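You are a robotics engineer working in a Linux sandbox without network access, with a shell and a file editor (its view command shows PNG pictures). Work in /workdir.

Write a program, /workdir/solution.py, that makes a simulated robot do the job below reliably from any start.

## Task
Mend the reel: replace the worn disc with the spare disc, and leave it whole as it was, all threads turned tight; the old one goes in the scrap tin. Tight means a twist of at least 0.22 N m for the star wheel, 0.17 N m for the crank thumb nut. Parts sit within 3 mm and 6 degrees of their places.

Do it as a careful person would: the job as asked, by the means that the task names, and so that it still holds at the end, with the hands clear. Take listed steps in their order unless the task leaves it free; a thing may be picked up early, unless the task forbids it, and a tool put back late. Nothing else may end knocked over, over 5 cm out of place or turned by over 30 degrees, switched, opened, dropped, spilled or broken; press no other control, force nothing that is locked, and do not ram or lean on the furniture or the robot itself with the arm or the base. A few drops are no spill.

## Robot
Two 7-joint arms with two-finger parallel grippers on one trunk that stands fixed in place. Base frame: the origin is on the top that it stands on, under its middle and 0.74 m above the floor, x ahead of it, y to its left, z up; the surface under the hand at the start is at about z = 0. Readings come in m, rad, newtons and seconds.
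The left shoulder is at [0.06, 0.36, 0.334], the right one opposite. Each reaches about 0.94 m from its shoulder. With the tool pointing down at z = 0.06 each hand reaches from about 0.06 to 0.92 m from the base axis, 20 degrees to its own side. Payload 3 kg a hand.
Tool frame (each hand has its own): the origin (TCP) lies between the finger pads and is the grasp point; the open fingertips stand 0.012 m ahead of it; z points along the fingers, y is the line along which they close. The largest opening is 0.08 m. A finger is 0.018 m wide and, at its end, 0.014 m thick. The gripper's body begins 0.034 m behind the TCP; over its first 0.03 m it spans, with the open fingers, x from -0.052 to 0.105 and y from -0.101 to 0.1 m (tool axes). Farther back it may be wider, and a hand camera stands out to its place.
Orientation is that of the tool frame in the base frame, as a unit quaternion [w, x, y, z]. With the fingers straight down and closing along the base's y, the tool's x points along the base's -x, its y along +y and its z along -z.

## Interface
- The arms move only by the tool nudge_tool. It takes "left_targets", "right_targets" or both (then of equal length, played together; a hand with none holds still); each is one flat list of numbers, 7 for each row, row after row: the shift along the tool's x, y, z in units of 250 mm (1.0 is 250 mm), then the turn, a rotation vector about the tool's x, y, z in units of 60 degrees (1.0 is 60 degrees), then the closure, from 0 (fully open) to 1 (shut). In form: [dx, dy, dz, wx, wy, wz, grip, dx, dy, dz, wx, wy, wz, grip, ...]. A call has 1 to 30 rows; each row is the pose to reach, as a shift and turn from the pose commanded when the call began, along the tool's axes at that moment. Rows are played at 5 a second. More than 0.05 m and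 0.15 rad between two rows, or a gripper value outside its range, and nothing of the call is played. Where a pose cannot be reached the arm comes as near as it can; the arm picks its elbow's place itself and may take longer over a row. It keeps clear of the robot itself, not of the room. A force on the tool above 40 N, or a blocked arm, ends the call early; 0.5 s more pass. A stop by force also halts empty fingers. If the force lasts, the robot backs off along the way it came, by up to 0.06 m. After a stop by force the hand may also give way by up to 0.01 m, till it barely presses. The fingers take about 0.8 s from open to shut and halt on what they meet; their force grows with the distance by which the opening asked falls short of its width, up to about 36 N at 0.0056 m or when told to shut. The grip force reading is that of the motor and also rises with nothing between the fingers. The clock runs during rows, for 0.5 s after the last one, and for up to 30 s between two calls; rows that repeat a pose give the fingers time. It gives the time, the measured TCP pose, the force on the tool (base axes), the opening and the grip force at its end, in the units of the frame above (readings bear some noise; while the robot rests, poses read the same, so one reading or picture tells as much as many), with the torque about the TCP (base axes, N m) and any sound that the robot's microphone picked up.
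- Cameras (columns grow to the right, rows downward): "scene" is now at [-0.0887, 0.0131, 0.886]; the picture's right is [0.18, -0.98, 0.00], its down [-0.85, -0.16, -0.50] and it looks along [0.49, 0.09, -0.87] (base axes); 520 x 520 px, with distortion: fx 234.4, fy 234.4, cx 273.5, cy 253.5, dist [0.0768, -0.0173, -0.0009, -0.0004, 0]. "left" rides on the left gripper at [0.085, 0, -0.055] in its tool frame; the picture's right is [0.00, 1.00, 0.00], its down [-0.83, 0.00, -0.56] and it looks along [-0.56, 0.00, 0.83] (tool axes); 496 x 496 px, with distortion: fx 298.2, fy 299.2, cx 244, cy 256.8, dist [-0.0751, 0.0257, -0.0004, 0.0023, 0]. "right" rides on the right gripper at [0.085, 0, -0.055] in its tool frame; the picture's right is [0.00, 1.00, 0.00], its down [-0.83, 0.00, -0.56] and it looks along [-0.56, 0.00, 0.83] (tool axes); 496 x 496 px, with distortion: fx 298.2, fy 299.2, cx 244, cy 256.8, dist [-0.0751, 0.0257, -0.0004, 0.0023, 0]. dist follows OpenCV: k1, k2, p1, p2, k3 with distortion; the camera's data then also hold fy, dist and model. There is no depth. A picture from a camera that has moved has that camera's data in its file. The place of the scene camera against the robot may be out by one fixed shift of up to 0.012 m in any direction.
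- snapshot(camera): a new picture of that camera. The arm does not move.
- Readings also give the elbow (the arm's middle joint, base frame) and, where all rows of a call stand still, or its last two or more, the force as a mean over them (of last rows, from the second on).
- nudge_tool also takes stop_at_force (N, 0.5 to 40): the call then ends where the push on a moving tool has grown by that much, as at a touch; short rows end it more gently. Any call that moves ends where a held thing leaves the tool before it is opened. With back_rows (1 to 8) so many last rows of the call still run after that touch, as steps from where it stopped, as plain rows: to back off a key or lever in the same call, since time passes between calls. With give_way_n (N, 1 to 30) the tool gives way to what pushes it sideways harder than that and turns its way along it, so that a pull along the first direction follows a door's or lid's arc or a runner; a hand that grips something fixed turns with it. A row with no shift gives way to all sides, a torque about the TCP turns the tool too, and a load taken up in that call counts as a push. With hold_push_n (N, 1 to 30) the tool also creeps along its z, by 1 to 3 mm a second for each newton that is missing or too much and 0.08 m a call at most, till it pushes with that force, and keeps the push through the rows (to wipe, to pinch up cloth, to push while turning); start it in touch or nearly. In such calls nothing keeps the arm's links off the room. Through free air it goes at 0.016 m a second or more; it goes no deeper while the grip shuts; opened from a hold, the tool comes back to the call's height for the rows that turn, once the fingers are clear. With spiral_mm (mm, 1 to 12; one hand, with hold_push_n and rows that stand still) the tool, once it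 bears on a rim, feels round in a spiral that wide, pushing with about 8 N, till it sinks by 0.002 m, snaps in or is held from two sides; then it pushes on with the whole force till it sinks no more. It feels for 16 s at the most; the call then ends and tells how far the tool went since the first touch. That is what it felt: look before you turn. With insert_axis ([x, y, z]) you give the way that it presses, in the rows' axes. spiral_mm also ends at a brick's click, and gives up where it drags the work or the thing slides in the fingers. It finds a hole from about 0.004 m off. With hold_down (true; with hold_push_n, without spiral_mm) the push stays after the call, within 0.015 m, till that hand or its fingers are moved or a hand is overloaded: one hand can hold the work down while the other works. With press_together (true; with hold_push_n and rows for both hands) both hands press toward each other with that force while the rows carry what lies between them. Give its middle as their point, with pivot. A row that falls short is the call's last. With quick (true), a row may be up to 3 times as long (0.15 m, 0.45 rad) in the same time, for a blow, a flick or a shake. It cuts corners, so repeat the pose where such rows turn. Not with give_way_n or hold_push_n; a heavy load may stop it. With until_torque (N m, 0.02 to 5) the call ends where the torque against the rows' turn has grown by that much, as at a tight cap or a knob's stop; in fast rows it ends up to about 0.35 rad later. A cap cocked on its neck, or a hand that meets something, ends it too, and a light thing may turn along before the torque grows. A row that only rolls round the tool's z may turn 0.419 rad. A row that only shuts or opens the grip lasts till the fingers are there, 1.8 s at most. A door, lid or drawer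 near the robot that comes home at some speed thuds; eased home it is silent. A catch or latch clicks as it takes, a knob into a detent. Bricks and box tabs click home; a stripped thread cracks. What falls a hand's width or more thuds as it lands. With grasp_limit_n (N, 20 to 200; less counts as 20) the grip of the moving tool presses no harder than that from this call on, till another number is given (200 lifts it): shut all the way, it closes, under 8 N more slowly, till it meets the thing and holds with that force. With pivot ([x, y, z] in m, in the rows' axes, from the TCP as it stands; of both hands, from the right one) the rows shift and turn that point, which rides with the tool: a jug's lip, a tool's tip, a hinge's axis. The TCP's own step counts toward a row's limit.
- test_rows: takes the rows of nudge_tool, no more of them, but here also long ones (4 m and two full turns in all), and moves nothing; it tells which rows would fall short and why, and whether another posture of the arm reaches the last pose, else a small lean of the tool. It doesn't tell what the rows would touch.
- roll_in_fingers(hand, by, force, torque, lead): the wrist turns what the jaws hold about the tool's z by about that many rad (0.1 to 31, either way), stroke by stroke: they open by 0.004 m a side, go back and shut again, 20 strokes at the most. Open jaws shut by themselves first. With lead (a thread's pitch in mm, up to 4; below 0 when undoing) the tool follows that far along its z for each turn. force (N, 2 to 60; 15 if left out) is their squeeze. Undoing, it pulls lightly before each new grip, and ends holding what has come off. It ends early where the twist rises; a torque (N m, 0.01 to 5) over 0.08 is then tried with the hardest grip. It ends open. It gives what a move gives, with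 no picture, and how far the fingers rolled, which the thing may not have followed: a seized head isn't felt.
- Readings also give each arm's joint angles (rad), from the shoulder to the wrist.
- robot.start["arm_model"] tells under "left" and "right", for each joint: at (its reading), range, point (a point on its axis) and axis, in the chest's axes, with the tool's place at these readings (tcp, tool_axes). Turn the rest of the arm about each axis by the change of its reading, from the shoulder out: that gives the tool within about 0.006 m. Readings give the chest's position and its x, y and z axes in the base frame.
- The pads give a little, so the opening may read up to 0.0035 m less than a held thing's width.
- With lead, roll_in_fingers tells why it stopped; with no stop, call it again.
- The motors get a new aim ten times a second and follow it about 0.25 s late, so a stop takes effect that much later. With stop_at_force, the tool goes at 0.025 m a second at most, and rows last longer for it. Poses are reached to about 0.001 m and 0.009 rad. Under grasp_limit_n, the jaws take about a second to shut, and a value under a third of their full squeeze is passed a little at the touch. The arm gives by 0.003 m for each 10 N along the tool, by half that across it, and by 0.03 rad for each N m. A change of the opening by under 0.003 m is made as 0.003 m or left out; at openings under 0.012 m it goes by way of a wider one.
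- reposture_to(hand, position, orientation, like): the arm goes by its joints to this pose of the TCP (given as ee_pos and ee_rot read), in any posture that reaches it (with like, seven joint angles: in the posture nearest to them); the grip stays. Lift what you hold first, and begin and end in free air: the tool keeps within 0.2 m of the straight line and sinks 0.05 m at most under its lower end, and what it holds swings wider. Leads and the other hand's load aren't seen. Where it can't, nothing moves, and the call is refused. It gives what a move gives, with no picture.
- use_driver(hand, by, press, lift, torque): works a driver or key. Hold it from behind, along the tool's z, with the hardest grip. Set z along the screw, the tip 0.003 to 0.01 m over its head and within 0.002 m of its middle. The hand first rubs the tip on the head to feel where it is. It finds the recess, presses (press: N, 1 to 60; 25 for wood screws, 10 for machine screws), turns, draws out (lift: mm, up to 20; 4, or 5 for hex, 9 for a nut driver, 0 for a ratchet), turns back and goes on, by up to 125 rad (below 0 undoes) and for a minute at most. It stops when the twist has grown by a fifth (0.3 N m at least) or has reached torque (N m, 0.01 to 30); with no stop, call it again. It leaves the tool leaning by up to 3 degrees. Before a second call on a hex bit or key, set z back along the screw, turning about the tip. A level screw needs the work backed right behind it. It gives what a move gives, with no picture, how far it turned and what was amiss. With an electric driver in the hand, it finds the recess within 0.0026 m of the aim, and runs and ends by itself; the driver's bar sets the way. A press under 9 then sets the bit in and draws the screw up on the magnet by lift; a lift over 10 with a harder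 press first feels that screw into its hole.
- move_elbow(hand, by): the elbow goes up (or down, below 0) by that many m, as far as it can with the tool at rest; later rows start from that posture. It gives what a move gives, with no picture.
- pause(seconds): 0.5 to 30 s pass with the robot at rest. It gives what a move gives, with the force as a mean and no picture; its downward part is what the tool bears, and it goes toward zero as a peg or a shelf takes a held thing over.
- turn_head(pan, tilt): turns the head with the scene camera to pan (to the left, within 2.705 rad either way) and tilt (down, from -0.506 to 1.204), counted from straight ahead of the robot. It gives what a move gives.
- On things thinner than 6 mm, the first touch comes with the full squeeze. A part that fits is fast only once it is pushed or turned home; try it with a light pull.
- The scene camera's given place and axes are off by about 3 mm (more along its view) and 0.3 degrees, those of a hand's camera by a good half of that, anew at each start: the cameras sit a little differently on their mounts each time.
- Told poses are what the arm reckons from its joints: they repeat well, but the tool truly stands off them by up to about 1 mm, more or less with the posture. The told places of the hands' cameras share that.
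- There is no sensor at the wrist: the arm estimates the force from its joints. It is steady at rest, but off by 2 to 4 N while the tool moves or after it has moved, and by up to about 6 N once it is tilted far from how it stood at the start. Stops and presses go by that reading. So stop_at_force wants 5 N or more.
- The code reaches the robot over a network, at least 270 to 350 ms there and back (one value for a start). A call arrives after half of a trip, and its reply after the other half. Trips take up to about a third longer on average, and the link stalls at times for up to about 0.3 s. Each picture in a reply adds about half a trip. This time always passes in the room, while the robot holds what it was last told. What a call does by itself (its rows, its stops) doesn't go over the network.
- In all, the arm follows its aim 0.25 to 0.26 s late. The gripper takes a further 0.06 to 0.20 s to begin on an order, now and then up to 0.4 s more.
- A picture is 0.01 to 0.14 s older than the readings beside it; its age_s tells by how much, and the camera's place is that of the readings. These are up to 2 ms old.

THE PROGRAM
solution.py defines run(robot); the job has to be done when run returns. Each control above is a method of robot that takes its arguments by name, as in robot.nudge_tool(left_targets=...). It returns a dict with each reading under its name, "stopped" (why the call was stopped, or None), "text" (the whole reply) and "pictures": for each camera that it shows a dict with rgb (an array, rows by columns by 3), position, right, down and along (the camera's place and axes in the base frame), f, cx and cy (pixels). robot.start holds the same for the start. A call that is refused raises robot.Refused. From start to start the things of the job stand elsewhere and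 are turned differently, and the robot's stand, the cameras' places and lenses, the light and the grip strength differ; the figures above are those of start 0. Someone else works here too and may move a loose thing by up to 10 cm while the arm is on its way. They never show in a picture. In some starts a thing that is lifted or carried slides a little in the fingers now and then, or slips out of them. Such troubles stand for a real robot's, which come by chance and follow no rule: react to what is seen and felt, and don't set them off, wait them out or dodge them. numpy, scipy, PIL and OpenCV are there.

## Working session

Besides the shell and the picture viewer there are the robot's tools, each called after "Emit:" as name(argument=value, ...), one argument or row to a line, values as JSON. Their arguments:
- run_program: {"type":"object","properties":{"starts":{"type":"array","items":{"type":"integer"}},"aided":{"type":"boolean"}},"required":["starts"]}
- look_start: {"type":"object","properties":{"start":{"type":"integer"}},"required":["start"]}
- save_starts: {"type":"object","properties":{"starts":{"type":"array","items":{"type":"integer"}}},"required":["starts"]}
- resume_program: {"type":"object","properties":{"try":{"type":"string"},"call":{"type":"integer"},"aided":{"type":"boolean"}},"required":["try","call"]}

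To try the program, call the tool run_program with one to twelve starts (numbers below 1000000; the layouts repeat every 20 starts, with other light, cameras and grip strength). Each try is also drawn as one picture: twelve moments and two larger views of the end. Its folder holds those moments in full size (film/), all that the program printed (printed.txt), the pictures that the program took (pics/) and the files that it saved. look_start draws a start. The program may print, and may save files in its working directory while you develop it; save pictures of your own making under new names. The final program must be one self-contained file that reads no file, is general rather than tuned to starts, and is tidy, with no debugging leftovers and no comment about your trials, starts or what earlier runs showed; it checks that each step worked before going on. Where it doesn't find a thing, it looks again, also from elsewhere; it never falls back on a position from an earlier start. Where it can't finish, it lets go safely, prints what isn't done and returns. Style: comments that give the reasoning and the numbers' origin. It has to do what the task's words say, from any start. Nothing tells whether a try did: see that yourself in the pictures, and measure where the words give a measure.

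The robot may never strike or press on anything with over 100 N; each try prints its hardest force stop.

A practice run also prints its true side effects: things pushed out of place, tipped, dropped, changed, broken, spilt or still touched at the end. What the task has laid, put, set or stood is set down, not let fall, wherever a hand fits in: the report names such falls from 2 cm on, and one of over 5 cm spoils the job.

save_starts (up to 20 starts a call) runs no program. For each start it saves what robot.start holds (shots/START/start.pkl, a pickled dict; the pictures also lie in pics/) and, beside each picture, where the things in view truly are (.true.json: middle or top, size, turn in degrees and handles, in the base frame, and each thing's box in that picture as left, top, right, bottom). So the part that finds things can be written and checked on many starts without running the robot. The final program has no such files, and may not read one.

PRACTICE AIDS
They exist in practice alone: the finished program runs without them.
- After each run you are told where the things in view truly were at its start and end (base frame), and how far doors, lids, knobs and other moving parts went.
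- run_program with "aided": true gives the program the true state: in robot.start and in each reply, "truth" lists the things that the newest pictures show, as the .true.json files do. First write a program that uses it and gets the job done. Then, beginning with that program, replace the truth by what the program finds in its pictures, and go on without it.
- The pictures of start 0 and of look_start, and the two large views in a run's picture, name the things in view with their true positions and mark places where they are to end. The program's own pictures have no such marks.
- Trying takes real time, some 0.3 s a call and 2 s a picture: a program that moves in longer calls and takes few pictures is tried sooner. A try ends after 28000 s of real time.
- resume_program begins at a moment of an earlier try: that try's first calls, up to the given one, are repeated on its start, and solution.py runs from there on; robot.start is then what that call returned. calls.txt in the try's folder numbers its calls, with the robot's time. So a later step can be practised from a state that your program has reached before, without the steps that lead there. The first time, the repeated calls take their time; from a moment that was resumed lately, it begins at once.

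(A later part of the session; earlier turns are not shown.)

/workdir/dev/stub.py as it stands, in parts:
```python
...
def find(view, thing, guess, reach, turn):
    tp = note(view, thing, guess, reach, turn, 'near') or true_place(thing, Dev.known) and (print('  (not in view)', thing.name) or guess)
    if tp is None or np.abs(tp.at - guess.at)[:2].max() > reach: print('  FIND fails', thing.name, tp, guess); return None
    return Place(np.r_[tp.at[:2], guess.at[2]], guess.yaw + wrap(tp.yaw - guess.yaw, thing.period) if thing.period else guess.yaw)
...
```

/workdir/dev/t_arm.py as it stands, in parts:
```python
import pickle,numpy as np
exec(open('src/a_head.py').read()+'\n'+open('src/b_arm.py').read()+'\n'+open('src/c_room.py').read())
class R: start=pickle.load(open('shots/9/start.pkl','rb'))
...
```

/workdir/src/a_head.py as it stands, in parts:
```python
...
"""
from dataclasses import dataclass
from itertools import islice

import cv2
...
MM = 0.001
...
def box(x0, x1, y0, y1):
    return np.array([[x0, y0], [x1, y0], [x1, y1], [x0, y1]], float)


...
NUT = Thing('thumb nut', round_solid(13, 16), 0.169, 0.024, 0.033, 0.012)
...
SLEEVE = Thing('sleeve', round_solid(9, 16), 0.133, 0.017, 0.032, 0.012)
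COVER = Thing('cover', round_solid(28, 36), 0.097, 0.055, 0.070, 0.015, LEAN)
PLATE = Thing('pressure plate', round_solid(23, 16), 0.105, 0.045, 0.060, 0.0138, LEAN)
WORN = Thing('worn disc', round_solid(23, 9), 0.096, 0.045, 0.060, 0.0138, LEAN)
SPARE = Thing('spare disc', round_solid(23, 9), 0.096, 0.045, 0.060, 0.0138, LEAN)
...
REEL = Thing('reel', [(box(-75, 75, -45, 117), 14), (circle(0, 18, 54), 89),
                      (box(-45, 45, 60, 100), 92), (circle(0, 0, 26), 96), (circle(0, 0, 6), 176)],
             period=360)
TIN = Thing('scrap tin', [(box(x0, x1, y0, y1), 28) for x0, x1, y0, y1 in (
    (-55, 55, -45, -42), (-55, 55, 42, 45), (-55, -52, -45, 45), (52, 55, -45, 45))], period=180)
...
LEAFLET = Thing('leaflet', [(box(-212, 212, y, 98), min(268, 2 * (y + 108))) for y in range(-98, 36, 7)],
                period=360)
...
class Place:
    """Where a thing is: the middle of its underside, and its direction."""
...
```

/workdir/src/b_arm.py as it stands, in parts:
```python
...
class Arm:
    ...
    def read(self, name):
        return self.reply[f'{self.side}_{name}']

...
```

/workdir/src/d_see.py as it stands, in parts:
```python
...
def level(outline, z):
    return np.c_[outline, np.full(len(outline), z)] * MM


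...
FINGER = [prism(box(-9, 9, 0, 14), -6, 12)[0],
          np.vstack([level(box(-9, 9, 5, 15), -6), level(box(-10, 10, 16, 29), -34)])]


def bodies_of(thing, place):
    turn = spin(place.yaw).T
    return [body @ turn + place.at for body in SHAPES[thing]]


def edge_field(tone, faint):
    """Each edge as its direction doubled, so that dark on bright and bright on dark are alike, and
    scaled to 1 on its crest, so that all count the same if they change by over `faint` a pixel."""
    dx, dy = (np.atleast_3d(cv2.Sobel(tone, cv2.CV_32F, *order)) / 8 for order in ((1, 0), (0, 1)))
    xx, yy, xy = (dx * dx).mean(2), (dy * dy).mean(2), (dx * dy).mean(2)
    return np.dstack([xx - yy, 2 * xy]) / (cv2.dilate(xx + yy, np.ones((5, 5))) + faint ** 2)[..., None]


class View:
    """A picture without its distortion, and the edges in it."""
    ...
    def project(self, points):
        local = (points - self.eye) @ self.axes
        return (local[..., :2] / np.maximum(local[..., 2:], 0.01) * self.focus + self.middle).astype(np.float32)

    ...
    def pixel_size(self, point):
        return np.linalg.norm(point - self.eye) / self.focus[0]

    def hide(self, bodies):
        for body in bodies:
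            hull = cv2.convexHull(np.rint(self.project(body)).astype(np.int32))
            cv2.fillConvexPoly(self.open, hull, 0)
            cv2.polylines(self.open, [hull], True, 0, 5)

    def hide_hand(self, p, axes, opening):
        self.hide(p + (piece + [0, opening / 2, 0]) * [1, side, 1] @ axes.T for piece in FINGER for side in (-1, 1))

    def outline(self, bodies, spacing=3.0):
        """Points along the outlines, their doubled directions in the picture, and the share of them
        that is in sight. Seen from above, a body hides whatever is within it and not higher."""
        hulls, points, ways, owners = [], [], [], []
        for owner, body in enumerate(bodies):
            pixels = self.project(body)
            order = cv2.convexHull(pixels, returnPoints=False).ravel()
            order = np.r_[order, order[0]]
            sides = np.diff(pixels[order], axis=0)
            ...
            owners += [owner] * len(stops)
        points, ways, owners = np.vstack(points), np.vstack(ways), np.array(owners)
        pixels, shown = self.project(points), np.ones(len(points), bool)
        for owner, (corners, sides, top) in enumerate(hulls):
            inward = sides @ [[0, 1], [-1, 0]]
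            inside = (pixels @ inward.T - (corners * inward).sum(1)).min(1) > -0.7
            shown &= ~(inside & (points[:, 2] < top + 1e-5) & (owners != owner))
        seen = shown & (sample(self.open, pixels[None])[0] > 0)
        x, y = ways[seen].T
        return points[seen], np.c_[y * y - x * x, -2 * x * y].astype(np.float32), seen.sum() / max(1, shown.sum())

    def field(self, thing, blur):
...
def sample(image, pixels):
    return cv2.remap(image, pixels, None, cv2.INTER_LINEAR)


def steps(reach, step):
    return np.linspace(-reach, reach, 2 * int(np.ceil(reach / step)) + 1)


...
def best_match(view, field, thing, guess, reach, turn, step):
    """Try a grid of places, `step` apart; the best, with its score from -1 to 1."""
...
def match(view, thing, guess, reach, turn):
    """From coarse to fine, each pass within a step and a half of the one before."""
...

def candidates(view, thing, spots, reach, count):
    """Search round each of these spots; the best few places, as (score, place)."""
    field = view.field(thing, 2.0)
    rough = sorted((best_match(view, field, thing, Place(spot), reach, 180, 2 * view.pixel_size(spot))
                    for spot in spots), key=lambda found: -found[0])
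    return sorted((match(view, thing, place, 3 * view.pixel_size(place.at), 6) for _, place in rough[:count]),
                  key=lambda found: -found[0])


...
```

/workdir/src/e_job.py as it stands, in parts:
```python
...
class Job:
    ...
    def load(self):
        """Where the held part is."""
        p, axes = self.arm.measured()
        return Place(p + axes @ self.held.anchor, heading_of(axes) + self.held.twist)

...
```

```bash
cd /workdir && for f in build.py harness.py stub.py keep.sh ds.py vlib.py v3.py v9.py v10.py v8.py mont.py; do echo "=== $f"; cat dev/$f; done; ls data/029_start18 | head -30; ls data/029_start18/pics | wc -l; ls runs
```

```text
=== build.py
"""build.py MODE [run step]: MODE stub | dev | final"""
import sys,pickle,glob
S='/workdir/src/'; D='/workdir/dev/'; mode=sys.argv[1]; rd=lambda f: open(f).read()
base=rd(S+'a_head.py')+'\n\n'+rd(S+'b_arm.py').rstrip()+'\n\n\n'+rd(S+'c_room.py')
res='None'
if len(sys.argv)>2:
    d=glob.glob(f'/workdir/runs/{sys.argv[2]}_*')[0]; st=pickle.load(open(glob.glob(d+'/**/dev.pkl',recursive=True)[0],'rb'))['states'][int(sys.argv[3])]; res=repr(st); print(d,'call',st['call'])
if mode=='stub': out=base+rd(D+'stub.py')+rd(S+'e_job.py')+f'\nRESUME = {res}\n'+rd(D+'harness.py')
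open('/workdir/solution.py','w').write(out)
=== harness.py


# ---- dev harness
class Spy:
    def __init__(s, robot): s.r = robot; s.start = robot.start; s.Refused = robot.Refused; s.n = 0; s.log = open('trace.txt', 'w'); s.ymin = 0; s.t = 0
    def __getattr__(s, name):
        f = getattr(s.r, name)
        def call(**kw):
            try: rep = f(**kw)
            except s.r.Refused as e:
                s.log.write(f'REFUSED {name} {e}\n'); print('  REFUSED', name, str(e)[:200]); raise
            s.n += 1
            if name == 'snapshot':
                Dev.snaps += 1; Dev.truth = {t['name']: t for t in rep.get('truth', [])}; Dev.known.update(Dev.truth)
            who = '/'.join(fr.name for fr in traceback.extract_stack()[-6:-1] if fr.name not in ('play', 'call', 'run'))
            if 'right_ee_pos' in rep:
                g = lambda v, k=1, n=1: ' '.join('%.*f' % (n, x * k) for x in v)
                w, x, y, z = rep['right_ee_rot']; R = Rotation.from_quat([x, y, z, w]).as_matrix(); s.ymin = min(s.ymin, rep['right_elbow'][1])
                s.log.write(f"{s.n} t{rep['t']:.0f} {who} p {g(rep['right_ee_pos'], 1000)} h {heading_of(R):.1f} F {g(rep['right_force'])} Tz {rep['right_torque'][2]} w {rep['right_opening'] * 1000:.1f} ff {rep['right_finger_force']}"
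                            + (f" q {g(rep['right_joint angles'], 1, 2)}" if name == 'reposture_to' or 'rise' in who else '') + f" {(rep.get('stopped') or '')[-110:]} {rep.get('sound') or ''}\n")
                if rep.get('sound'): print('  SOUND', s.n, rep['sound'])
                s.t = rep['t']
            else: s.log.write(f"{s.n} {who} {name} {rep['text'][:160] if name == 'test_rows' else Dev.snaps}\n")
            s.log.flush()
            return rep
        return call
def dump_state(job):
    return dict(places={t.name: (p.at.tolist(), float(p.yaw)) for t, p in job.places.items()}, p=job.arm.p.tolist(), axes=job.arm.axes.tolist(), grip=job.arm.grip, ceiling=float(job.ceiling), shift=job.camera_shift.tolist())
def run(robot):
    robot = Spy(robot); Dev.known.update({t['name']: t for t in robot.start.get('truth', [])}); states = {}
    try:
        first = 0
        if RESUME:
            robot.start = dict(robot.start, arm_model=RESUME['arm_model'])
        job = Dev.job = Job(robot)
        if RESUME:
            things = {t.name: t for t in NAMES}; first = RESUME['step']
            job.places.update({things[n]: Place(np.array(a), y) for n, (a, y) in RESUME['places'].items()})
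            job.arm.p, job.arm.axes, job.arm.grip, job.ceiling, job.camera_shift = np.array(RESUME['p']), np.array(RESUME['axes']), RESUME['grip'], RESUME['ceiling'], np.array(RESUME['shift'])
        else: job.survey()
        troubles = 0; i = first - 1
        if RESUME: job.fitted = [things[n] for n in RESUME.get('fitted', ['spare disc', 'pressure plate'][:max(0, first - 7)])]
        while True:
            todo = job.next_step()
            if not todo: break
            step, part = todo; i += 1
            if not job.held: states[i] = dict(dump_state(job), step=i, call=robot.n + (RESUME['call'] if RESUME else 0), arm_model=robot.start['arm_model'], fitted=[p.name for p in job.fitted])
            print(f'step {i} {step.__name__} {part.name} call {robot.n} t {robot.t:.0f} shaft', (job.shaft[:2] * 1000).round(2))
            try: step(part)
            except Trouble as e1:
                e = e1
                while True:
                    troubles += 1; print('  TROUBLE', robot.n, e); job.look(); print('    ', part.name, [(t.get('centre'), t['yaw'], t.get('tilt')) for n, t in Dev.truth.items() if n == NAMES[part]])
                    if troubles > 5: raise
                    try: job.recover(e); break
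                    except Trouble as e2: e = e2
        job.arm.rise(job.ceiling); job.look(); print('DONE', robot.n, robot.t, 'elbow y', robot.ymin)
    except Exception:
        print(traceback.format_exc()[-900:]); job.look()
    print({n: (t.get('centre'), t['yaw'], t.get('tilt')) for n, t in Dev.truth.items()})
    pickle.dump(dict(queries=Dev.queries, states=states), open('dev.pkl', 'wb'))
=== stub.py


# ---- dev: truth instead of vision
import pickle, traceback
NAMES = {NUT: 'crank thumb nut', CRANK: 'reel crank', STAR: 'star wheel', SLEEVE: 'spacer sleeve', COVER: 'drag cover', PLATE: 'pressure plate',
         WORN: 'worn disc', SPARE: 'spare disc', TIN: 'troll scrap', LEAFLET: 'leaflet', REEL: 'drag cover'}
class Dev: truth = {}; known = {}; queries = []; snaps = 0; job = None
def true_place(thing, T):
    t = T.get(NAMES[thing])
    if thing is TIN and not t: t = T.get('scrap tin')
    if thing is REEL and not t: t = T.get('crank thumb nut')
    if not t: return None
    c = np.array(t.get('centre', t.get('top')), float); yaw = t['yaw']
    c -= spin(yaw) @ [{CRANK: 0.0125, STAR: 0.00235}.get(thing, 0), 0, 0]
    c[2] = (t.get('foot_top_z') or [0])[0] if thing not in (REEL, TIN, LEAFLET) else 0
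    return Place(c, yaw)
def note(view, thing, guess, reach, turn, kind):
    tp = true_place(thing, view.truth); j = Dev.job
    Dev.queries.append(dict(snap=view.snap, kind=kind, thing=thing.name, guess=guess and (guess.at.copy(), guess.yaw), reach=reach, turn=turn,
        true=tp and (tp.at, tp.yaw), truth=view.truth, hand=getattr(view, 'hand', None), held=j.held and (j.held.part.name, j.held.anchor.copy(), j.held.twist, j.held.tilt),
        places={t.name: (p.at.copy(), p.yaw) for t, p in j.places.items() if p}))
    return tp
class View:
    def __init__(self, picture, shift=0): self.truth = Dev.truth; self.snap = Dev.snaps
    def hide_hand(self, p, axes, opening): self.hand = (p, axes, opening)
def find(view, thing, guess, reach, turn):
    tp = note(view, thing, guess, reach, turn, 'near') or true_place(thing, Dev.known) and (print('  (not in view)', thing.name) or guess)
    if tp is None or np.abs(tp.at - guess.at)[:2].max() > reach: print('  FIND fails', thing.name, tp, guess); return None
    return Place(np.r_[tp.at[:2], guess.at[2]], guess.yaw + wrap(tp.yaw - guess.yaw, thing.period) if thing.period else guess.yaw)
def find_anywhere(view, thing, others): return note(view, thing, None, None, None, 'any')
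def spot_reel(scene): return note(scene, REEL, None, None, None, 'scene').at
def find_leaflet(views, reel):
    return note(views[1], LEAFLET, None, None, None, 'leaflet') or true_place(LEAFLET, Dev.known)
=== keep.sh
#!/bin/bash
# copy the pictures of runs into data/
for d in /workdir/runs/$1_*; do n=$(basename $d); mkdir -p /workdir/data/$n; cp -r $d/pics $d/dev.pkl $d/trace.txt $d/printed.txt /workdir/data/$n/ 2>/dev/null; done; du -sh /workdir/data
=== ds.py
"""dataset loader"""
import pickle,glob,json,cv2,numpy as np,os
def picture(f):
    f=f.replace('.png','').replace('.json','')
    d=json.load(open(f+'.json')); d['rgb']=cv2.imread(f+'.png')[...,::-1].copy(); d['file']=f; return d
def queries(d):
    fs=[f for f in sorted(glob.glob(d+'/pics/*.png'),key=lambda f:int(os.path.basename(f).split('_')[0])) if not os.path.basename(f).startswith('000')]
    qs=pickle.load(open(d+'/dev.pkl','rb'))['queries']
    for q in qs: q['file']=fs[q['snap']-1]
    return qs
=== vlib.py
import sys; sys.path.insert(0,'/workdir/dev')
from ds import *
from mont import mont
S='/workdir/src/'
exec(''.join(open(S+f).read()+'\n' for f in ('a_head.py','b_arm.py','c_room.py','d_see.py')),globals())
TH={t.name:t for t in (*STACK,SPARE,TIN,REEL,LEAFLET)}
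def view_of(q,shift=np.zeros(3)):
    v=View(picture(q['file']),q['hand'][1]@shift if q['hand'] else 0)
    if q['hand']: v.hide_hand(*q['hand'])
    return v
def overlay(v,bodies,size=330,text='',margin=12,edges=False):
    pts,_,_=v.outline(bodies,3); px=v.project(pts); allp=np.clip(v.project(np.vstack(bodies)),0,v.rgb.shape[0]); lo,hi=allp.min(0)-margin,allp.max(0)+margin; c=(lo+hi)/2; k=size/(hi-lo).max()
    M=np.array([[k,0,size/2-k*c[0]],[0,k,size/2-k*c[1]]]); src=(255*(v.rgb[...,::-1]/255.)**0.65).astype(np.uint8)
    if edges: src=np.repeat((255*np.linalg.norm(v.edges,axis=2)).astype(np.uint8)[...,None],3,2)
    src[v.open==0]=src[v.open==0]*0.75+(40,0,0)
    im=cv2.warpAffine(src,M,(size,size),flags=cv2.INTER_CUBIC)
    for p in px*k+M[:,2]: cv2.circle(im,(int(p[0]*16),int(p[1]*16)),14,(0,255,0),-1,cv2.LINE_AA,4)
    cv2.putText(im,text,(2,12),0,0.42,(0,255,255),1); return im
=== v3.py
from vlib import *
from scipy.optimize import least_squares, minimize
sh=pickle.load(open('/workdir/dev/shifts.pkl','rb'))
d='/workdir/data/029_start34'; qs=queries(d); q80=qs[1]; q32=[q for q in qs if q['thing']=='sleeve'][1]
obs=[(q80,1,[(363,337.5),(392.5,337.5),(414.5,378.5),(411,379),(394,411),(368.5,410.5)]),(q32,1,[(291,337.5),(321,337),(332.3,378.5),(327.5,379),(319,411),(294.5,410.5)]),
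(q80,-1,[(127,337),(94.7,336.5),(73.5,377.5),(77,378),(94,410),(119,410)]),(q32,-1,[(197,337.5),(166.8,336.5),(156.5,377.7),(160,378),(168.5,411),(193.5,410)])]
vs=[view_of(q,sh[d]) for q,_,_ in obs]
def res(x):
    P=x.reshape(6,3)*MM; r=[]
    for v,(q,s,px) in zip(vs,obs):
        p,ax,o=q['hand']; W=p+(P+[0,o/2,0])*[1,s,1]@ax.T; l=(W-v.eye)@v.axes; r.append(l[:,:2]/l[:,2:]*v.focus+v.middle-px)
    return np.ravel(r)
r=least_squares(res,np.tile([0,5,0.],6)); print(r.x.reshape(6,3).round(2),np.abs(r.fun).max()); P0=r.x.reshape(6,3)
def pad_fit(v,hand,P,x0=np.zeros(3)):
    p,ax,o=hand; eye=v.eye.copy(); v.open[:]=1
    segs=[(0,1),(1,2),(3,4),(4,5)]; t=np.linspace(0.12,0.88,10)[:,None]
    pts=np.vstack([p+((P[a]+(P[b]-P[a])*t)*MM+[0,o/2,0])*[1,s,1]@ax.T for s in(1,-1) for a,b in segs])
    px=v.project(pts).reshape(-1,10,2); w=px[:,-1]-px[:,0]; w/=np.linalg.norm(w,axis=1)[:,None]; x,y=np.repeat(w,10,0).T; dbl=np.c_[y*y-x*x,-2*x*y]
    best=x0
    for reach,step,blur in((6,.6,2),(1.2,.2,1),(.5,.1,0)):
        g=np.stack(np.meshgrid(*[steps(reach,step)]*3),-1).reshape(-1,3)*MM+best
        sc=(sample(v.field(blur),v.project(pts-(g@ax.T)[:,None]))*dbl).sum(2).mean(1); best=g[sc.argmax()]
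    return best,sc.max()
if __name__=='__main__':
    for d in sh:
        qs=queries(d); R=[]
        for q in qs[1:]:
            if q['held'] or q['hand'][2]<0.058: continue
            v=View(picture(q['file'])); b,s=pad_fit(v,q['hand'],P0); R.append(np.r_[b*1e3,s])
        R=np.array(R); print(d[-12:],len(R),'truth',(sh[d]*1e3).round(2),'pads',np.median(R,0).round(2),'sd',R.std(0).round(2),'first',R[0].round(2))
    R=[]
    for i in range(20):
        st=pickle.load(open(f'/workdir/shots/{i}/start.pkl','rb'))
        for side in('right','left'):
            w,x,y,z=st[side+'_ee_rot']; hand=(np.array(st[side+'_ee_pos']),Rotation.from_quat([x,y,z,w]).as_matrix(),st[side+'_opening'])
            b,s=pad_fit(View(st['pictures'][side]),hand,P0); R.append(np.r_[b*1e3,s])
    R=np.array(R); print(R[::2].round(2)); print(R.mean(0),R.std(0))
=== v9.py
from vlib import *
from collections import defaultdict
sh=pickle.load(open('/workdir/dev/shifts.pkl','rb'))
NAMES = {NUT: 'crank thumb nut', CRANK: 'reel crank', STAR: 'star wheel', SLEEVE: 'spacer sleeve', COVER: 'drag cover', PLATE: 'pressure plate',WORN: 'worn disc', SPARE: 'spare disc', TIN: 'scrap tin'}
def true_place(thing,T):
    t=T.get(NAMES[thing])
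    if not t: return None
    c=np.array(t['centre'],float); c-=spin(t['yaw'])@[{CRANK:0.0125,STAR:0.00235}.get(thing,0),0,0]; c[2]=t['foot_top_z'][0]; return Place(c,t['yaw'])
def colour(v,th,pl):
    m=np.zeros(v.open.shape,np.uint8)
    for b in bodies_of(th,pl): cv2.fillConvexPoly(m,cv2.convexHull(np.rint(v.project(b)).astype(np.int32)),1)
    out=(cv2.dilate(m,np.ones((31,31)))>cv2.dilate(m,np.ones((9,9))))&(v.open>0); ins=(m>0)&(v.open>0)
    return np.median(v.tone[ins].mean(1))-np.median(v.tone[out].mean(1)),np.median(v.warmth[ins])-np.median(v.warmth[out])
if __name__=='__main__':
  pos=defaultdict(list); neg=defaultdict(list); rng=np.random.default_rng(0)
  for d in sh:
    for q in queries(d)[1::2]:
        v=view_of(q,sh[d]); P={th:true_place(th,q['truth']) for th in NAMES}
        if q['held']: continue
        for th,t in P.items():
            if not t or t.at[2]>0.01 or v.outline(bodies_of(th,t))[2]<0.95 or (t.at-v.eye)[2]/np.linalg.norm(t.at-v.eye)>-0.75: continue
            s,pl=match(v,th,t,0.012,15); far=np.linalg.norm(t.at-v.eye)>0.3
            pos[th.name,far].append([s,np.linalg.norm(pl.at-t.at)*1e3,*colour(v,th,pl)])
            if rng.random()<0.5:
              for o in NAMES:
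                if o is not th and o not in(TIN,CRANK): neg[o.name,th.name].append(match(v,o,Place(t.at,0),0.012,36)[0])
              neg[th.name,'blank'].append(match(v,th,Place(t.at+spin(rng.uniform(0,360))@[.04,0,0],t.yaw),0.012,15)[0])
  for k in sorted(pos): R=np.array(pos[k]); print(k,len(R),'score',np.percentile(R[:,0],[0,10,50]).round(2),'err',np.percentile(R[:,1],[50,100]).round(1),'bright',np.percentile(R[:,2],[0,5,95,100]).round(2),'warm',np.percentile(R[:,3],[0,5,95,100]).round(2))
  for th in NAMES: print(th.name,{k[1][:6]:round(max(s),2) for k,s in neg.items() if k[0]==th.name})
=== v10.py
from v9 import *
R=defaultdict(list)
for d in sh:
    for q in queries(d):
        if q['held'] and q['held'][0]==q['thing'] and q['true'] and q['guess']:
            th=TH[q['thing']]; v=view_of(q,sh[d]); g=Place(*q['guess']); t=Place(*q['true']); H=spin(heading_of(q['hand'][1]))
            s,pl=match(v,th,g,0.006,10)
            s3,p3=max((match(v,th,Place(g.at+z*UP,g.yaw),0.006,10 if z==0 else 3) for z in np.arange(-4,4.1,.5)*MM),key=lambda f:f[0])
            R[th.name].append('%s%s s%.2f true%s 2d%s | s%.2f 3d%s'%(d[-2:],'B' if g.at[2]<.05 else 'R',s,((t.at-g.at)@H*1e3).round(1),((pl.at-g.at)@H*1e3).round(1)[:2],s3,((p3.at-g.at)@H*1e3).round(1)))
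np.set_printoptions(suppress=True)
for k in ('thumb nut','crank','star wheel','sleeve','cover'): print(k); print('\n'.join(R[k]))
=== v8.py
from vlib import *
import time
sh=pickle.load(open('/workdir/dev/shifts.pkl','rb'))
for top in (48,53,58):
  SHAPES[LEAFLET]=[np.vstack([level(box(-210, 210, -96.5, 96.5), 0), level(box(-210, 210, top-1, top+1), 265)])]; R=[]
  for i in range(20):
    st=pickle.load(open(f'/workdir/shots/{i}/start.pkl','rb')); v=View(st['pictures']['scene'])
    T={t['name']:t for f in glob.glob(f'/workdir/shots/{i}/pics/*.true.json') for t in json.load(open(f))['things']}
    if 'leaflet' not in T: continue
    L=T['leaflet']; t=Place(np.array(L['centre'])*[1,1,0],L['yaw']); s,p=match(v,LEAFLET,t,0.06,8); R.append([s,*((p.at-t.at)@spin(t.yaw))[:2]*1e3,wrap(p.yaw-t.yaw)])
  R=np.array(R); print(top,R.mean(0).round(2),R.std(0).round(2),R.min(0).round(2),R.max(0).round(2))
SHAPES[LEAFLET]=[np.vstack([level(box(-210, 210, -96.5, 96.5), 0), level(box(-210, 210, 52,54), 265)])]; ims=[]
for d in sh:
    qs=queries(d); t=[Place(*q['true']) for q in qs if q['thing']=='leaflet' and q['true']] or [Place(*qs[5]['places']['leaflet'])]; t=t[0]
    for q in qs[1:5:2]:
        v=view_of(q,sh[d]); s,p=match(v,LEAFLET,t,0.03,5); print('%.2f'%s,((p.at-t.at)@spin(t.yaw)*1e3).round(1),round(wrap(p.yaw-t.yaw),1),'%.2f'%v.outline(bodies_of(LEAFLET,p))[2]); ims.append(overlay(v,bodies_of(LEAFLET,p),500,'%.2f'%s))
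mont(ims,'/workdir/pics/m1.png',4)
=== mont.py
import sys,cv2,numpy as np
def mont(files,out,cols=3,scale=1.0,crop=None,rot=False):
    ims=[]
    for f in files:
        im=cv2.imread(f) if isinstance(f,str) else f
        if crop: im=im[crop[1]:crop[3],crop[0]:crop[2]]
        if rot: im=im[::-1,::-1]
        im=cv2.resize(im,None,fx=scale,fy=scale,interpolation=cv2.INTER_CUBIC)
        if isinstance(f,str): cv2.putText(im,'/'.join(f.split('/')[-3::2]).replace('.png',''),(3,14),0,0.5,(0,255,255),1)
        ims.append(im)
    h=max(i.shape[0] for i in ims); w=max(i.shape[1] for i in ims)
    ims=[np.pad(i,((0,h-i.shape[0]),(0,w-i.shape[1]),(0,0))) for i in ims]
    while len(ims)%cols: ims.append(np.zeros_like(ims[0]))
    cv2.imwrite(out,np.vstack([np.hstack(ims[i:i+cols]) for i in range(0,len(ims),cols)]))
if __name__=='__main__':
    import argparse
    a=argparse.ArgumentParser(); a.add_argument('files',nargs='+'); a.add_argument('-o',default='/workdir/pics/m.png'); a.add_argument('-c',type=int,default=3); a.add_argument('-s',type=float,default=1); a.add_argument('--crop',type=int,nargs=4); a.add_argument('-r',action='store_true')
    a=a.parse_args(); mont(a.files,a.o,a.c,a.s,a.crop,a.r)
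dev.pkl
pics
printed.txt
trace.txt
178
002_start1
003_start0
004_start0
005_start0
006_start0
007_start0
008_start0
009_start0
010_start0
011_start0
012_start0
013_start0
014_start0
015_start0
016_start0
017_start0
018_start0
019_start0
020_start0
021_start0
022_start0
023_start0
024_start0
025_start0
026_start0
027_start0
028_start1
028_start15
028_start5
028_start9
029_start18
029_start29
029_start34
029_start7
030_start7
```

View /workdir/start0/pics/000_scene.png

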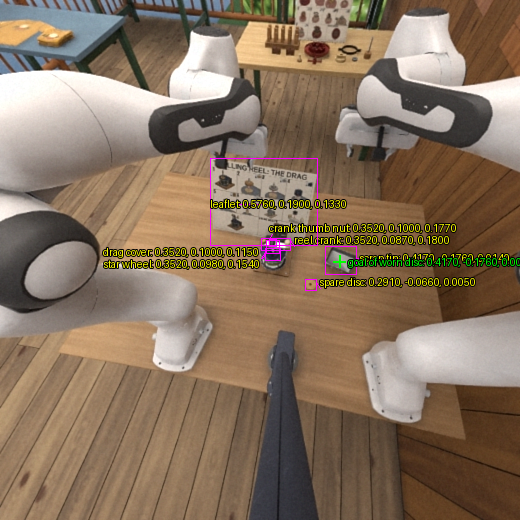

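```bash
cd /workdir && python dev/mont.py $(for i in $(seq 0 19); do ls shots/$i/pics/*right.png; done) -c 5 -s 0.7 -o pics/m1.png; cat shots/3/pics/*right.true.json | head -60; cat data/029_start18/printed.txt | cut -c1-220
```

```text
{"time_s": 0.0, "things": [{"name": "spare disc", "centre": [0.207, -0.069, 0.005], "size": [0.046, 0.046, 0.009], "yaw": 92.0, "tilt": 0, "foot_top_z": [0.0, 0.009]}, {"name": "drag cover", "centre": [0.352, 0.1, 0.115], "size": [0.055, 0.054, 0.036], "yaw": -90.0, "tilt": 0, "foot_top_z": [0.097, 0.133]}, {"name": "reel crank", "centre": [0.352, 0.087, 0.18], "size": [0.106, 0.022, 0.038], "yaw": -90.0, "tilt": 0, "foot_top_z": [0.161, 0.199]}, {"name": "star wheel", "centre": [0.352, 0.098, 0.154], "size": [0.051, 0.053, 0.011], "yaw": -90.0, "tilt": 0, "foot_top_z": [0.149, 0.16]}, {"name": "crank thumb nut", "centre": [0.352, 0.1, 0.177], "size": [0.025, 0.025, 0.016], "yaw": -90.0, "tilt": 0, "foot_top_z": [0.169, 0.185]}, {"name": "troll scrap", "top": [0.406, -0.123, 0.004], "size": [0.104, 0.084], "yaw": -111.0}, {"name": "leaflet", "centre": [0.619, -0.011, 0.133], "size": [0.42, 0.193, 0.265], "yaw": -99.0, "tilt": 0, "foot_top_z": [0.0, 0.265], "box": [214, 27, 505, 277]}]}step 0 remove thumb nut call 25 t 34 shaft [302.  50.]
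step 1 remove crank call 145 t 267 shaft [302.21  50.41]
step 2 remove star wheel call 163 t 301 shaft [302.21  50.41]
step 3 remove sleeve call 225 t 486 shaft [302.13  50.36]
step 4 remove cover call 243 t 528 shaft [302.13  50.36]
step 5 remove pressure plate call 262 t 578 shaft [302.13  50.36]
step 6 remove worn disc call 281 t 624 shaft [302.13  50.36]
step 7 scrap worn disc call 291 t 648 shaft [302.13  50.36]
step 8 scrap worn disc call 299 t 664 shaft [302.13  50.36]
step 9 scrap worn disc call 320 t 706 shaft [302.13  50.36]
step 10 fit spare disc call 346 t 745 shaft [302.13  50.36]
step 11 fit pressure plate call 368 t 786 shaft [302.13  50.36]
step 12 fit cover call 390 t 824 shaft [302.13  50.36]
step 13 fit sleeve call 412 t 865 shaft [302.13  50.36]
step 14 fit star wheel call 434 t 902 shaft [302.13  50.36]
star wheel tight: 0.42 N m
step 15 fit crank call 530 t 1107 shaft [302.11  50.39]
step 16 fit thumb nut call 552 t 1142 shaft [302.11  50.39]
thumb nut tight: 0.30 N m
DONE 720 1410.9 elbow y -0.401
{'spare disc': ([0.302, 0.05, 0.101], -94.0, 0), 'drag cover': ([0.302, 0.051, 0.115], 120.0, 0), 'reel crank': ([0.302, 0.037, 0.18], -90.0, 0), 'star wheel': ([0.3, 0.051, 0.154], 142.0, 0), 'crank thumb nut': ([0.302,
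```

View /workdir/pics/m1.png

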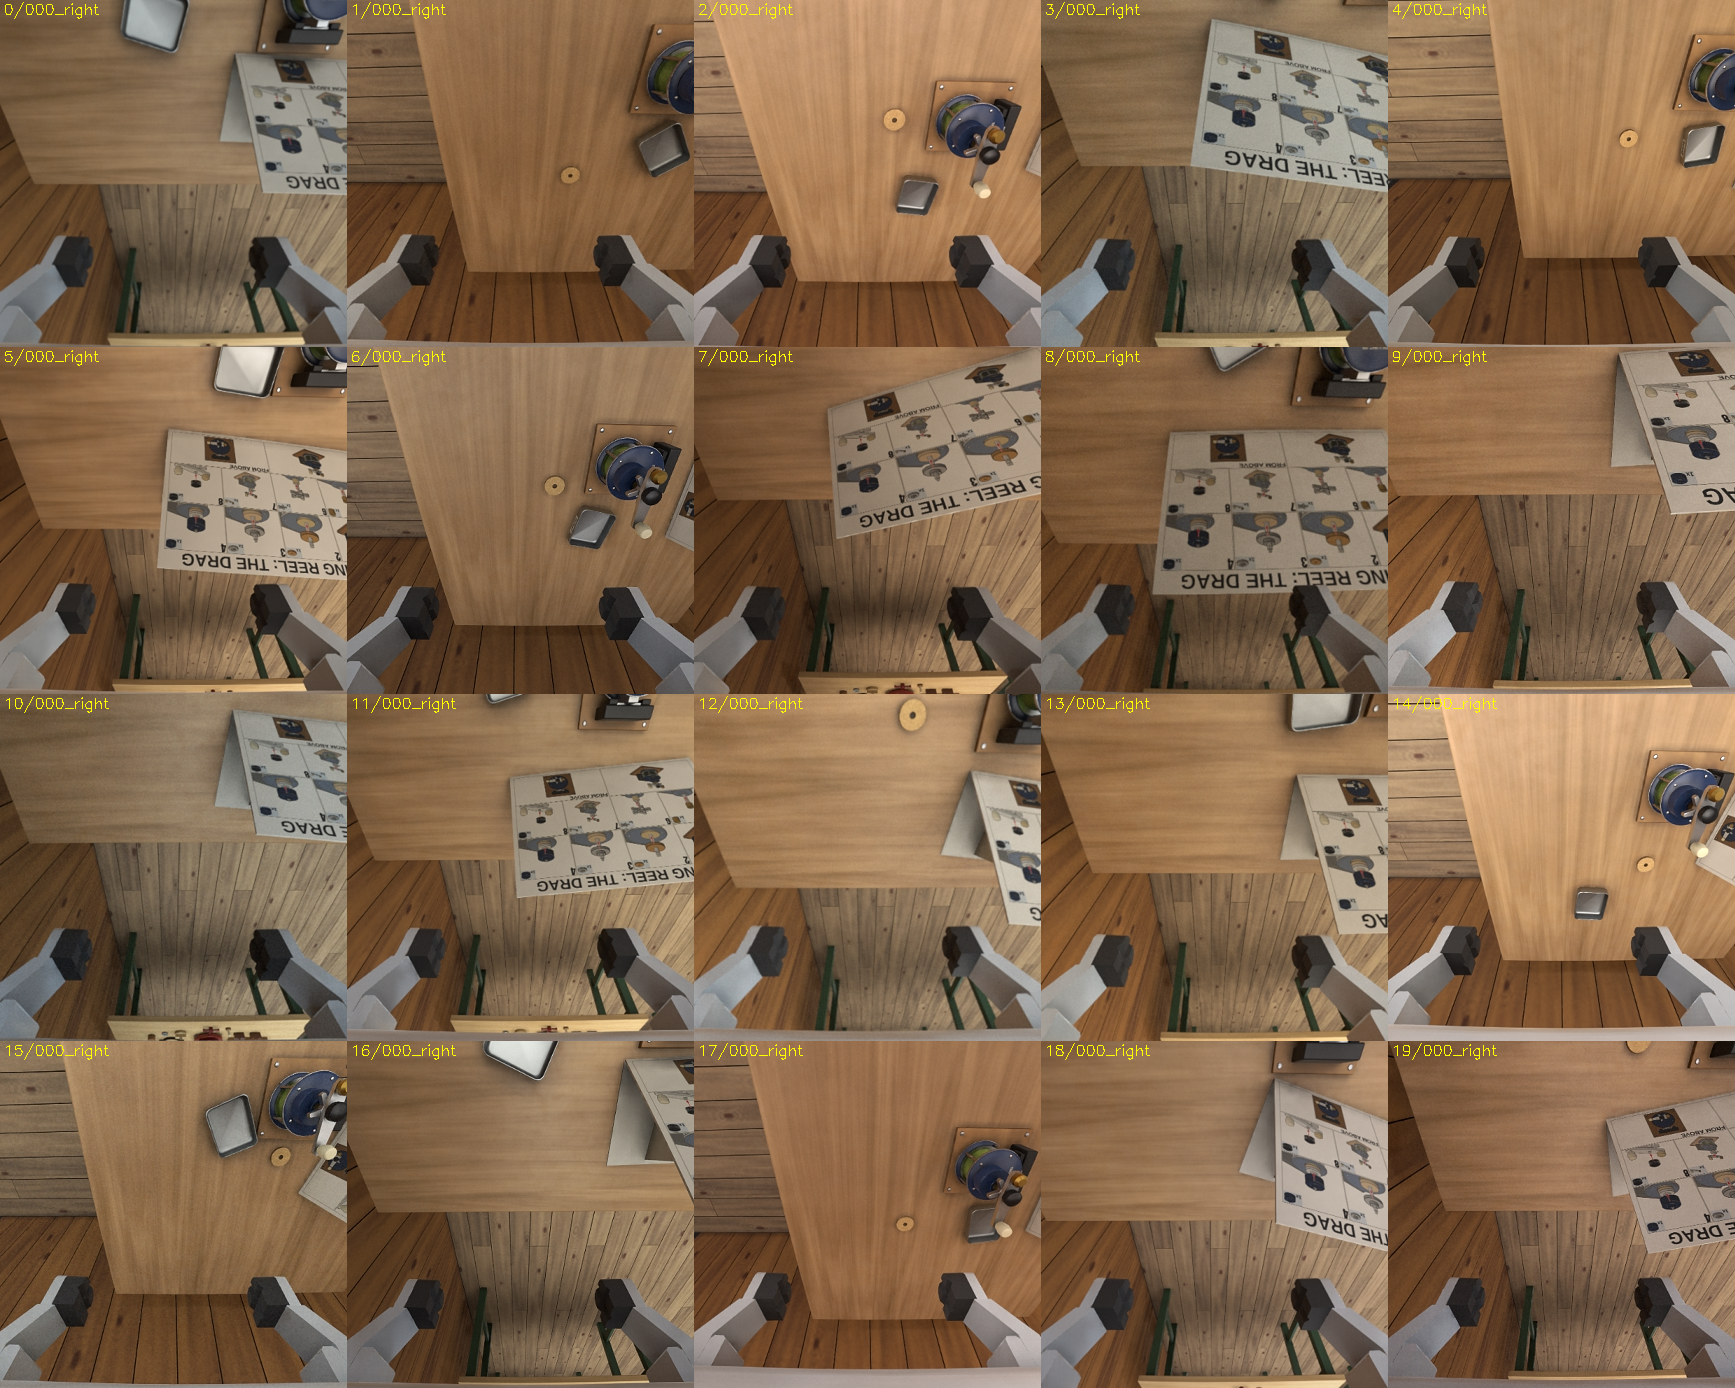

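```bash
cd /workdir && python - <<'EOF'
import re
s=open('src/d_see.py').read()

s=s.replace('''          np.vstack([level(box(-9, 9, 5, 15), -6), level(box(-10, 10, 16, 29), -34)])]
''','''          np.vstack([level(box(-9, 9, 5, 15), -6), level(box(-10, 10, 16, 29), -34)])]
# The four edges of the black pad that the camera sees against something brighter, end to end.
PAD_EDGES = MM * np.array([[(6.67, -0.16, 10.89), (7.75, 9.69, 10.17)], [(7.75, 9.69, 10.17), (8.09, 9.46, -5.32)],
                           [(8.59, 8.07, -5.80), (-8.70, 8.08, -5.75)], [(-8.70, 8.08, -5.75), (-9.19, 0.25, -5.32)]])
# The round things have like outlines, so in a search their colour must fit as well: bounds on how
# much brighter, and how much redder, each is than the wood round it (in logarithms).
COLOURS = {SPARE: ((-0.1, 9), (-0.1, 9)), WORN: ((-9, -0.3), (-0.5, 9)), PLATE: ((-0.3, 9), (-9, -0.15)),
           COVER: ((-9, 9), (-9, -0.45)), NUT: ((-9, -0.4), (-0.55, 9)), SLEEVE: ((-9, 9), (0, 9)),
           TIN: ((-9, 9), (-9, -0.25))}
FOUND = 0.25    # an outline scores 0.3 to 0.7 on its thing, and under 0.22 on grain and shadows
''')

s=s.replace('''def edge_field(tone, faint):''','''def on_both_fingers(points, p, axes, opening):
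    return [p + (points + [0, opening / 2, 0]) * [1, side, 1] @ axes.T for side in (-1, 1)]


def doubled_across(ways):
    """What edge_field holds on edges that run these ways."""
    x, y = ways.T
    return np.c_[y * y - x * x, -2 * x * y].astype(np.float32)


def edge_field(tone, faint):''')

a=s.index('    def hide(self, bodies):'); b=s.index('    def outline(self')
s=s[:a]+'''    def mask(self, bodies):
        mask = np.zeros_like(self.open)
        for body in bodies:
            if ((body - self.eye) @ self.axes[:, 2]).min() > 0.01:
                cv2.fillConvexPoly(mask, cv2.convexHull(np.rint(self.project(body)).astype(np.int32)), 1)
        return mask

    def without(self, bodies):
        """The same picture with these bodies blanked out."""
        view = copy(self)
        view.open = self.open * (1 - cv2.dilate(self.mask(bodies), np.ones((5, 5))))
        return view

    def colour(self, bodies):
        """How much brighter and redder the bodies are than their surroundings."""
        inside = self.mask(bodies)
        around = cv2.dilate(inside, np.ones((31, 31))) - cv2.dilate(inside, np.ones((9, 9)))
        return [np.median(image[inside * self.open > 0]) - np.median(image[around * self.open > 0])
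                for image in (self.tone.mean(2), self.warmth)]

'''+s[b:]
s=s.replace('''        x, y = ways[seen].T
        return points[seen], np.c_[y * y - x * x, -2 * x * y].astype(np.float32), seen.sum() / max(1, shown.sum())
''','''        return points[seen], doubled_across(ways[seen]), seen.sum() / max(1, shown.sum())
''')

a=s.index('def candidates(view')
s=s[:a]+'''def find(view, thing, guess, reach, turn, least=FOUND):
    """The thing's place within `reach` and `turn` of a guess, or None."""
    score, place = match(view, thing, guess, reach, turn)
    return place if score > least else None


def candidates(view, thing, spots, reach):
    """Search round each of these spots; the best few places, as (score, place)."""
    field = view.field(thing, 2.0)
    rough = [best_match(view, field, thing, Place(spot), reach, 180, 2 * view.pixel_size(spot)) for spot in spots]
    fine = [match(view, thing, place, 3 * view.pixel_size(place.at), 6)
            for _, place in sorted(rough, key=itemgetter(0), reverse=True)[:5]]
    return sorted(fine, key=itemgetter(0), reverse=True)


def grid(xs, ys, step, z=0.0):
    return np.array([(x, y, z) for x in np.arange(*xs, step) for y in np.arange(*ys, step)])


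def blue_spots(view):
    """Where the reel may be: under the three bluest patches of its side plate's width and height."""
    spots = grid((0.14, 0.9375), (-0.45, 0.46), 0.005, 0.089).reshape(160, -1, 3)
    pixels = view.project(spots)
    blue = (np.median(view.warmth) - sample(view.warmth, pixels)) * sample(view.open, pixels)
    blue = cv2.blur(blue, (12, 12))
    for _ in range(3):
        best = spots.reshape(-1, 3)[blue.argmax()]
        yield best * [1, 1, 0]
        blue[np.linalg.norm(spots - best, axis=2) < 0.12] = -1


def find_anywhere(view, thing):
    """The likeliest place of a thing on the part of the bench that is in the picture, or None."""
    if thing is REEL:
        spots, reach, least = blue_spots(view), 0.04, 0.3
    elif thing is LEAFLET:      # its long straight edges also fit planks, with scores up to 0.32
        spots, reach, least = grid((0.25, 0.9), (-0.4, 0.45), 0.2), 0.1, 0.38
    else:                       # up to 37 degrees from straight down, where little is hidden
        spots, reach, least = grid((0.12, 0.97), (-0.42, 0.45), 0.06), 0.03, 0.3
        spots = spots[np.linalg.norm((spots - view.eye)[:, :2], axis=1) < 0.75 * view.eye[2]]
    for score, place in candidates(view, thing, spots, reach):
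        if score > least and all(low < value < high for (low, high), value in
                                 zip(COLOURS.get(thing, ()), view.colour(bodies_of(thing, place)))):
            return place
    return None


def camera_shift(view, p, axes, opening):
    """How the camera sits off its told place, in tool axes, judged by where it sees the pads. It
    may be 5 mm off, and this tells it to 0.3 mm. None if the pads do not stand out."""
    along = np.linspace(0.12, 0.88, 10)[:, None, None]
    edges = np.hstack(on_both_fingers(PAD_EDGES[:, 0] * (1 - along) + PAD_EDGES[:, 1] * along, p, axes, opening))
    ways = view.project(edges[-1]) - view.project(edges[0])
    doubled = np.tile(doubled_across(ways / np.linalg.norm(ways, axis=1)[:, None]), (len(along), 1))
    shift = np.zeros(3)
    for reach, step, blur in ((7, 0.6, 2.0), (1.2, 0.2, 1.0), (0.5, 0.1, 0.0)):
        shifts = shift + np.stack(np.meshgrid(*[steps(reach, step) * MM] * 3), -1).reshape(-1, 3)
        pixels = view.project(edges.reshape(-1, 3) - (shifts @ axes.T)[:, None])
        scores = (sample(view.field(None, blur), pixels) * doubled).sum(2).mean(1)
        shift = shifts[scores.argmax()]
    return shift if scores.max() > 0.45 else None
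'''
open('src/d_see.py','w').write(s)

h=open('src/a_head.py').read()
h=h.replace('''from dataclasses import dataclass
from itertools import islice
''','''from copy import copy
from dataclasses import dataclass
from itertools import islice
from operator import itemgetter
''')
open('src/a_head.py','w').write(h)

v=open('dev/vlib.py').read()
v=v.replace("    if q['hand']: v.hide_hand(*q['hand'])\n","    if q['hand']: v=v.without(b for piece in FINGER for b in on_both_fingers(piece,*q['hand']))\n")
open('dev/vlib.py','w').write(v)
EOF
cat > dev/v11.py <<'EOF'
from vlib import *
import time
np.set_printoptions(suppress=True)
for i in range(20):
    st=pickle.load(open(f'/workdir/shots/{i}/start.pkl','rb'))
    T={t['name']:t for f in glob.glob(f'/workdir/shots/{i}/pics/*.true.json') for t in json.load(open(f))['things']}
    w,x,y,z=st['right_ee_rot']; hand=(np.array(st['right_ee_pos']),Rotation.from_quat([x,y,z,w]).as_matrix(),st['right_opening'])
    t0=time.time(); sh=camera_shift(View(st['pictures']['right']),*hand); t1=time.time()
    v=View(st['pictures']['right'],hand[1]@sh).without(b for piece in FINGER for b in on_both_fingers(piece,*hand))
    out=[f'{i} shift {(sh*1e3).round(1)} {t1-t0:.1f}s']
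    for th,n in((SPARE,'spare disc'),(TIN,'troll scrap')):
        t=T.get(n) or T.get('scrap tin'); c=np.array(t.get('centre',t.get('top')))*[1,1,0]
        t0=time.time(); p=find_anywhere(v,th); t1=time.time()
        out.append(f"{th.name} share {v.outline(bodies_of(th,Place(c,t['yaw'])))[2]:.2f} d {np.linalg.norm((c-v.eye)[:2])/v.eye[2]:.2f} -> {None if p is None else ((p.at-c)*1e3).round(1)[:2]} {t1-t0:.1f}s")
    print(' | '.join(out))
EOF
python dev/v11.py
```

```text
0 shift [-0.4 -0.9  0.7] 0.2s | spare disc share 0.00 d 0.37 -> None 0.2s | scrap tin share 0.55 d 0.10 -> [3.4 1. ] 4.7s
1 shift [-1.1 -0.3 -0.2] 0.2s | spare disc share 1.00 d 0.70 -> [ 0.4 -2. ] 0.1s | scrap tin share 0.85 d 0.88 -> [-145.1  -23.7] 4.9s
2 shift [-2.8 -3.3  1.6] 0.1s | spare disc share 1.00 d 0.35 -> [-0.2 -0.2] 0.2s | scrap tin share 1.00 d 0.82 -> [-1.6 -0.6] 5.4s
3 shift [-0.5 -1.5  2.1] 0.2s | spare disc share 0.00 d 0.75 -> None 0.2s | scrap tin share 0.00 d 0.31 -> [341.2 -73.7] 5.0s
4 shift [ 0.2 -2.4  0. ] 0.2s | spare disc share 1.00 d 0.55 -> [-1.4 -3. ] 0.1s | scrap tin share 1.00 d 0.86 -> [-156.9  -26.3] 3.6s
5 shift [ 0.2 -1.8  0.2] 0.2s | spare disc share 0.00 d 0.39 -> None 0.2s | scrap tin share 0.56 d 0.29 -> [0.5 1.5] 4.9s
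6 shift [-1.9 -1.3  3.8] 0.2s | spare disc share 1.00 d 0.46 -> [-0.2 -1.4] 0.2s | scrap tin share 1.00 d 0.78 -> [-0.9 -4.7] 5.3s
7 shift [-3.4 -1.6  4.3] 0.2s | spare disc share 0.00 d 0.64 -> None 0.2s | scrap tin share 0.00 d 0.58 -> None 4.6s
8 shift [ 0.3 -1.   0.6] 0.2s | spare disc share 0.00 d 0.29 -> None 0.2s | scrap tin share 0.15 d 0.22 -> [ 51.3 203.7] 5.7s
9 shift [-1.1 -1.2 -0.2] 0.2s | spare disc share 0.00 d 0.56 -> None 0.2s | scrap tin share 0.00 d 0.38 -> None 5.6s
10 shift [-2.4 -1.2  1.2] 0.2s | spare disc share 0.00 d 0.59 -> None 0.2s | scrap tin share 0.00 d 0.38 -> None 4.4s
11 shift [ 0.2 -2.9 -1.6] 0.2s | spare disc share 0.00 d 0.50 -> None 0.2s | scrap tin share 0.02 d 0.22 -> [ 40.5 252. ] 4.1s
12 shift [-2.4 -1.4 -1.5] 0.1s | spare disc share 0.85 d 0.20 -> [ 1.8 -1.5] 0.2s | scrap tin share 0.00 d 0.45 -> [301.7 295.4] 5.3s
13 shift [-0.4 -1.3  3. ] 0.2s | spare disc share 0.00 d 0.51 -> None 0.2s | scrap tin share 0.39 d 0.43 -> [ 1.8 -1. ] 5.0s
14 shift [ 0.3  1.  -2.9] 0.1s | spare disc share 1.00 d 0.78 -> [-3.  -2.5] 0.2s | scrap tin share 1.00 d 0.91 -> [-313.2  167.9] 4.4s
15 shift [-0.4 -0.4  0.1] 0.2s | spare disc share 1.00 d 0.60 -> [ 0.5 -1.1] 0.2s | scrap tin share 1.00 d 0.31 -> [-1.5  0.1] 4.0s
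16 shift [ 1.8 -1.6 -1. ] 0.1s | spare disc share 0.00 d 0.53 -> None 0.2s | scrap tin share 0.35 d 0.14 -> [ 3.6 -1.4] 5.4s
17 shift [ 1.8 -0.5 -5.2] 0.2s | spare disc share 1.00 d 0.73 -> [-0.9  0.3] 0.1s | scrap tin share 1.00 d 0.96 -> None 4.6s
18 shift [-1.6 -1.5  2.1] 0.2s | spare disc share 0.00 d 0.31 -> None 0.1s | scrap tin share 0.00 d 0.64 -> [187.2  56. ] 5.0s
19 shift [ 2.5 -1.2 -1.8] 0.2s | spare disc share 0.14 d 0.33 -> None 0.1s | scrap tin share 0.00 d 0.42 -> [293.7  52.9] 4.2s
```

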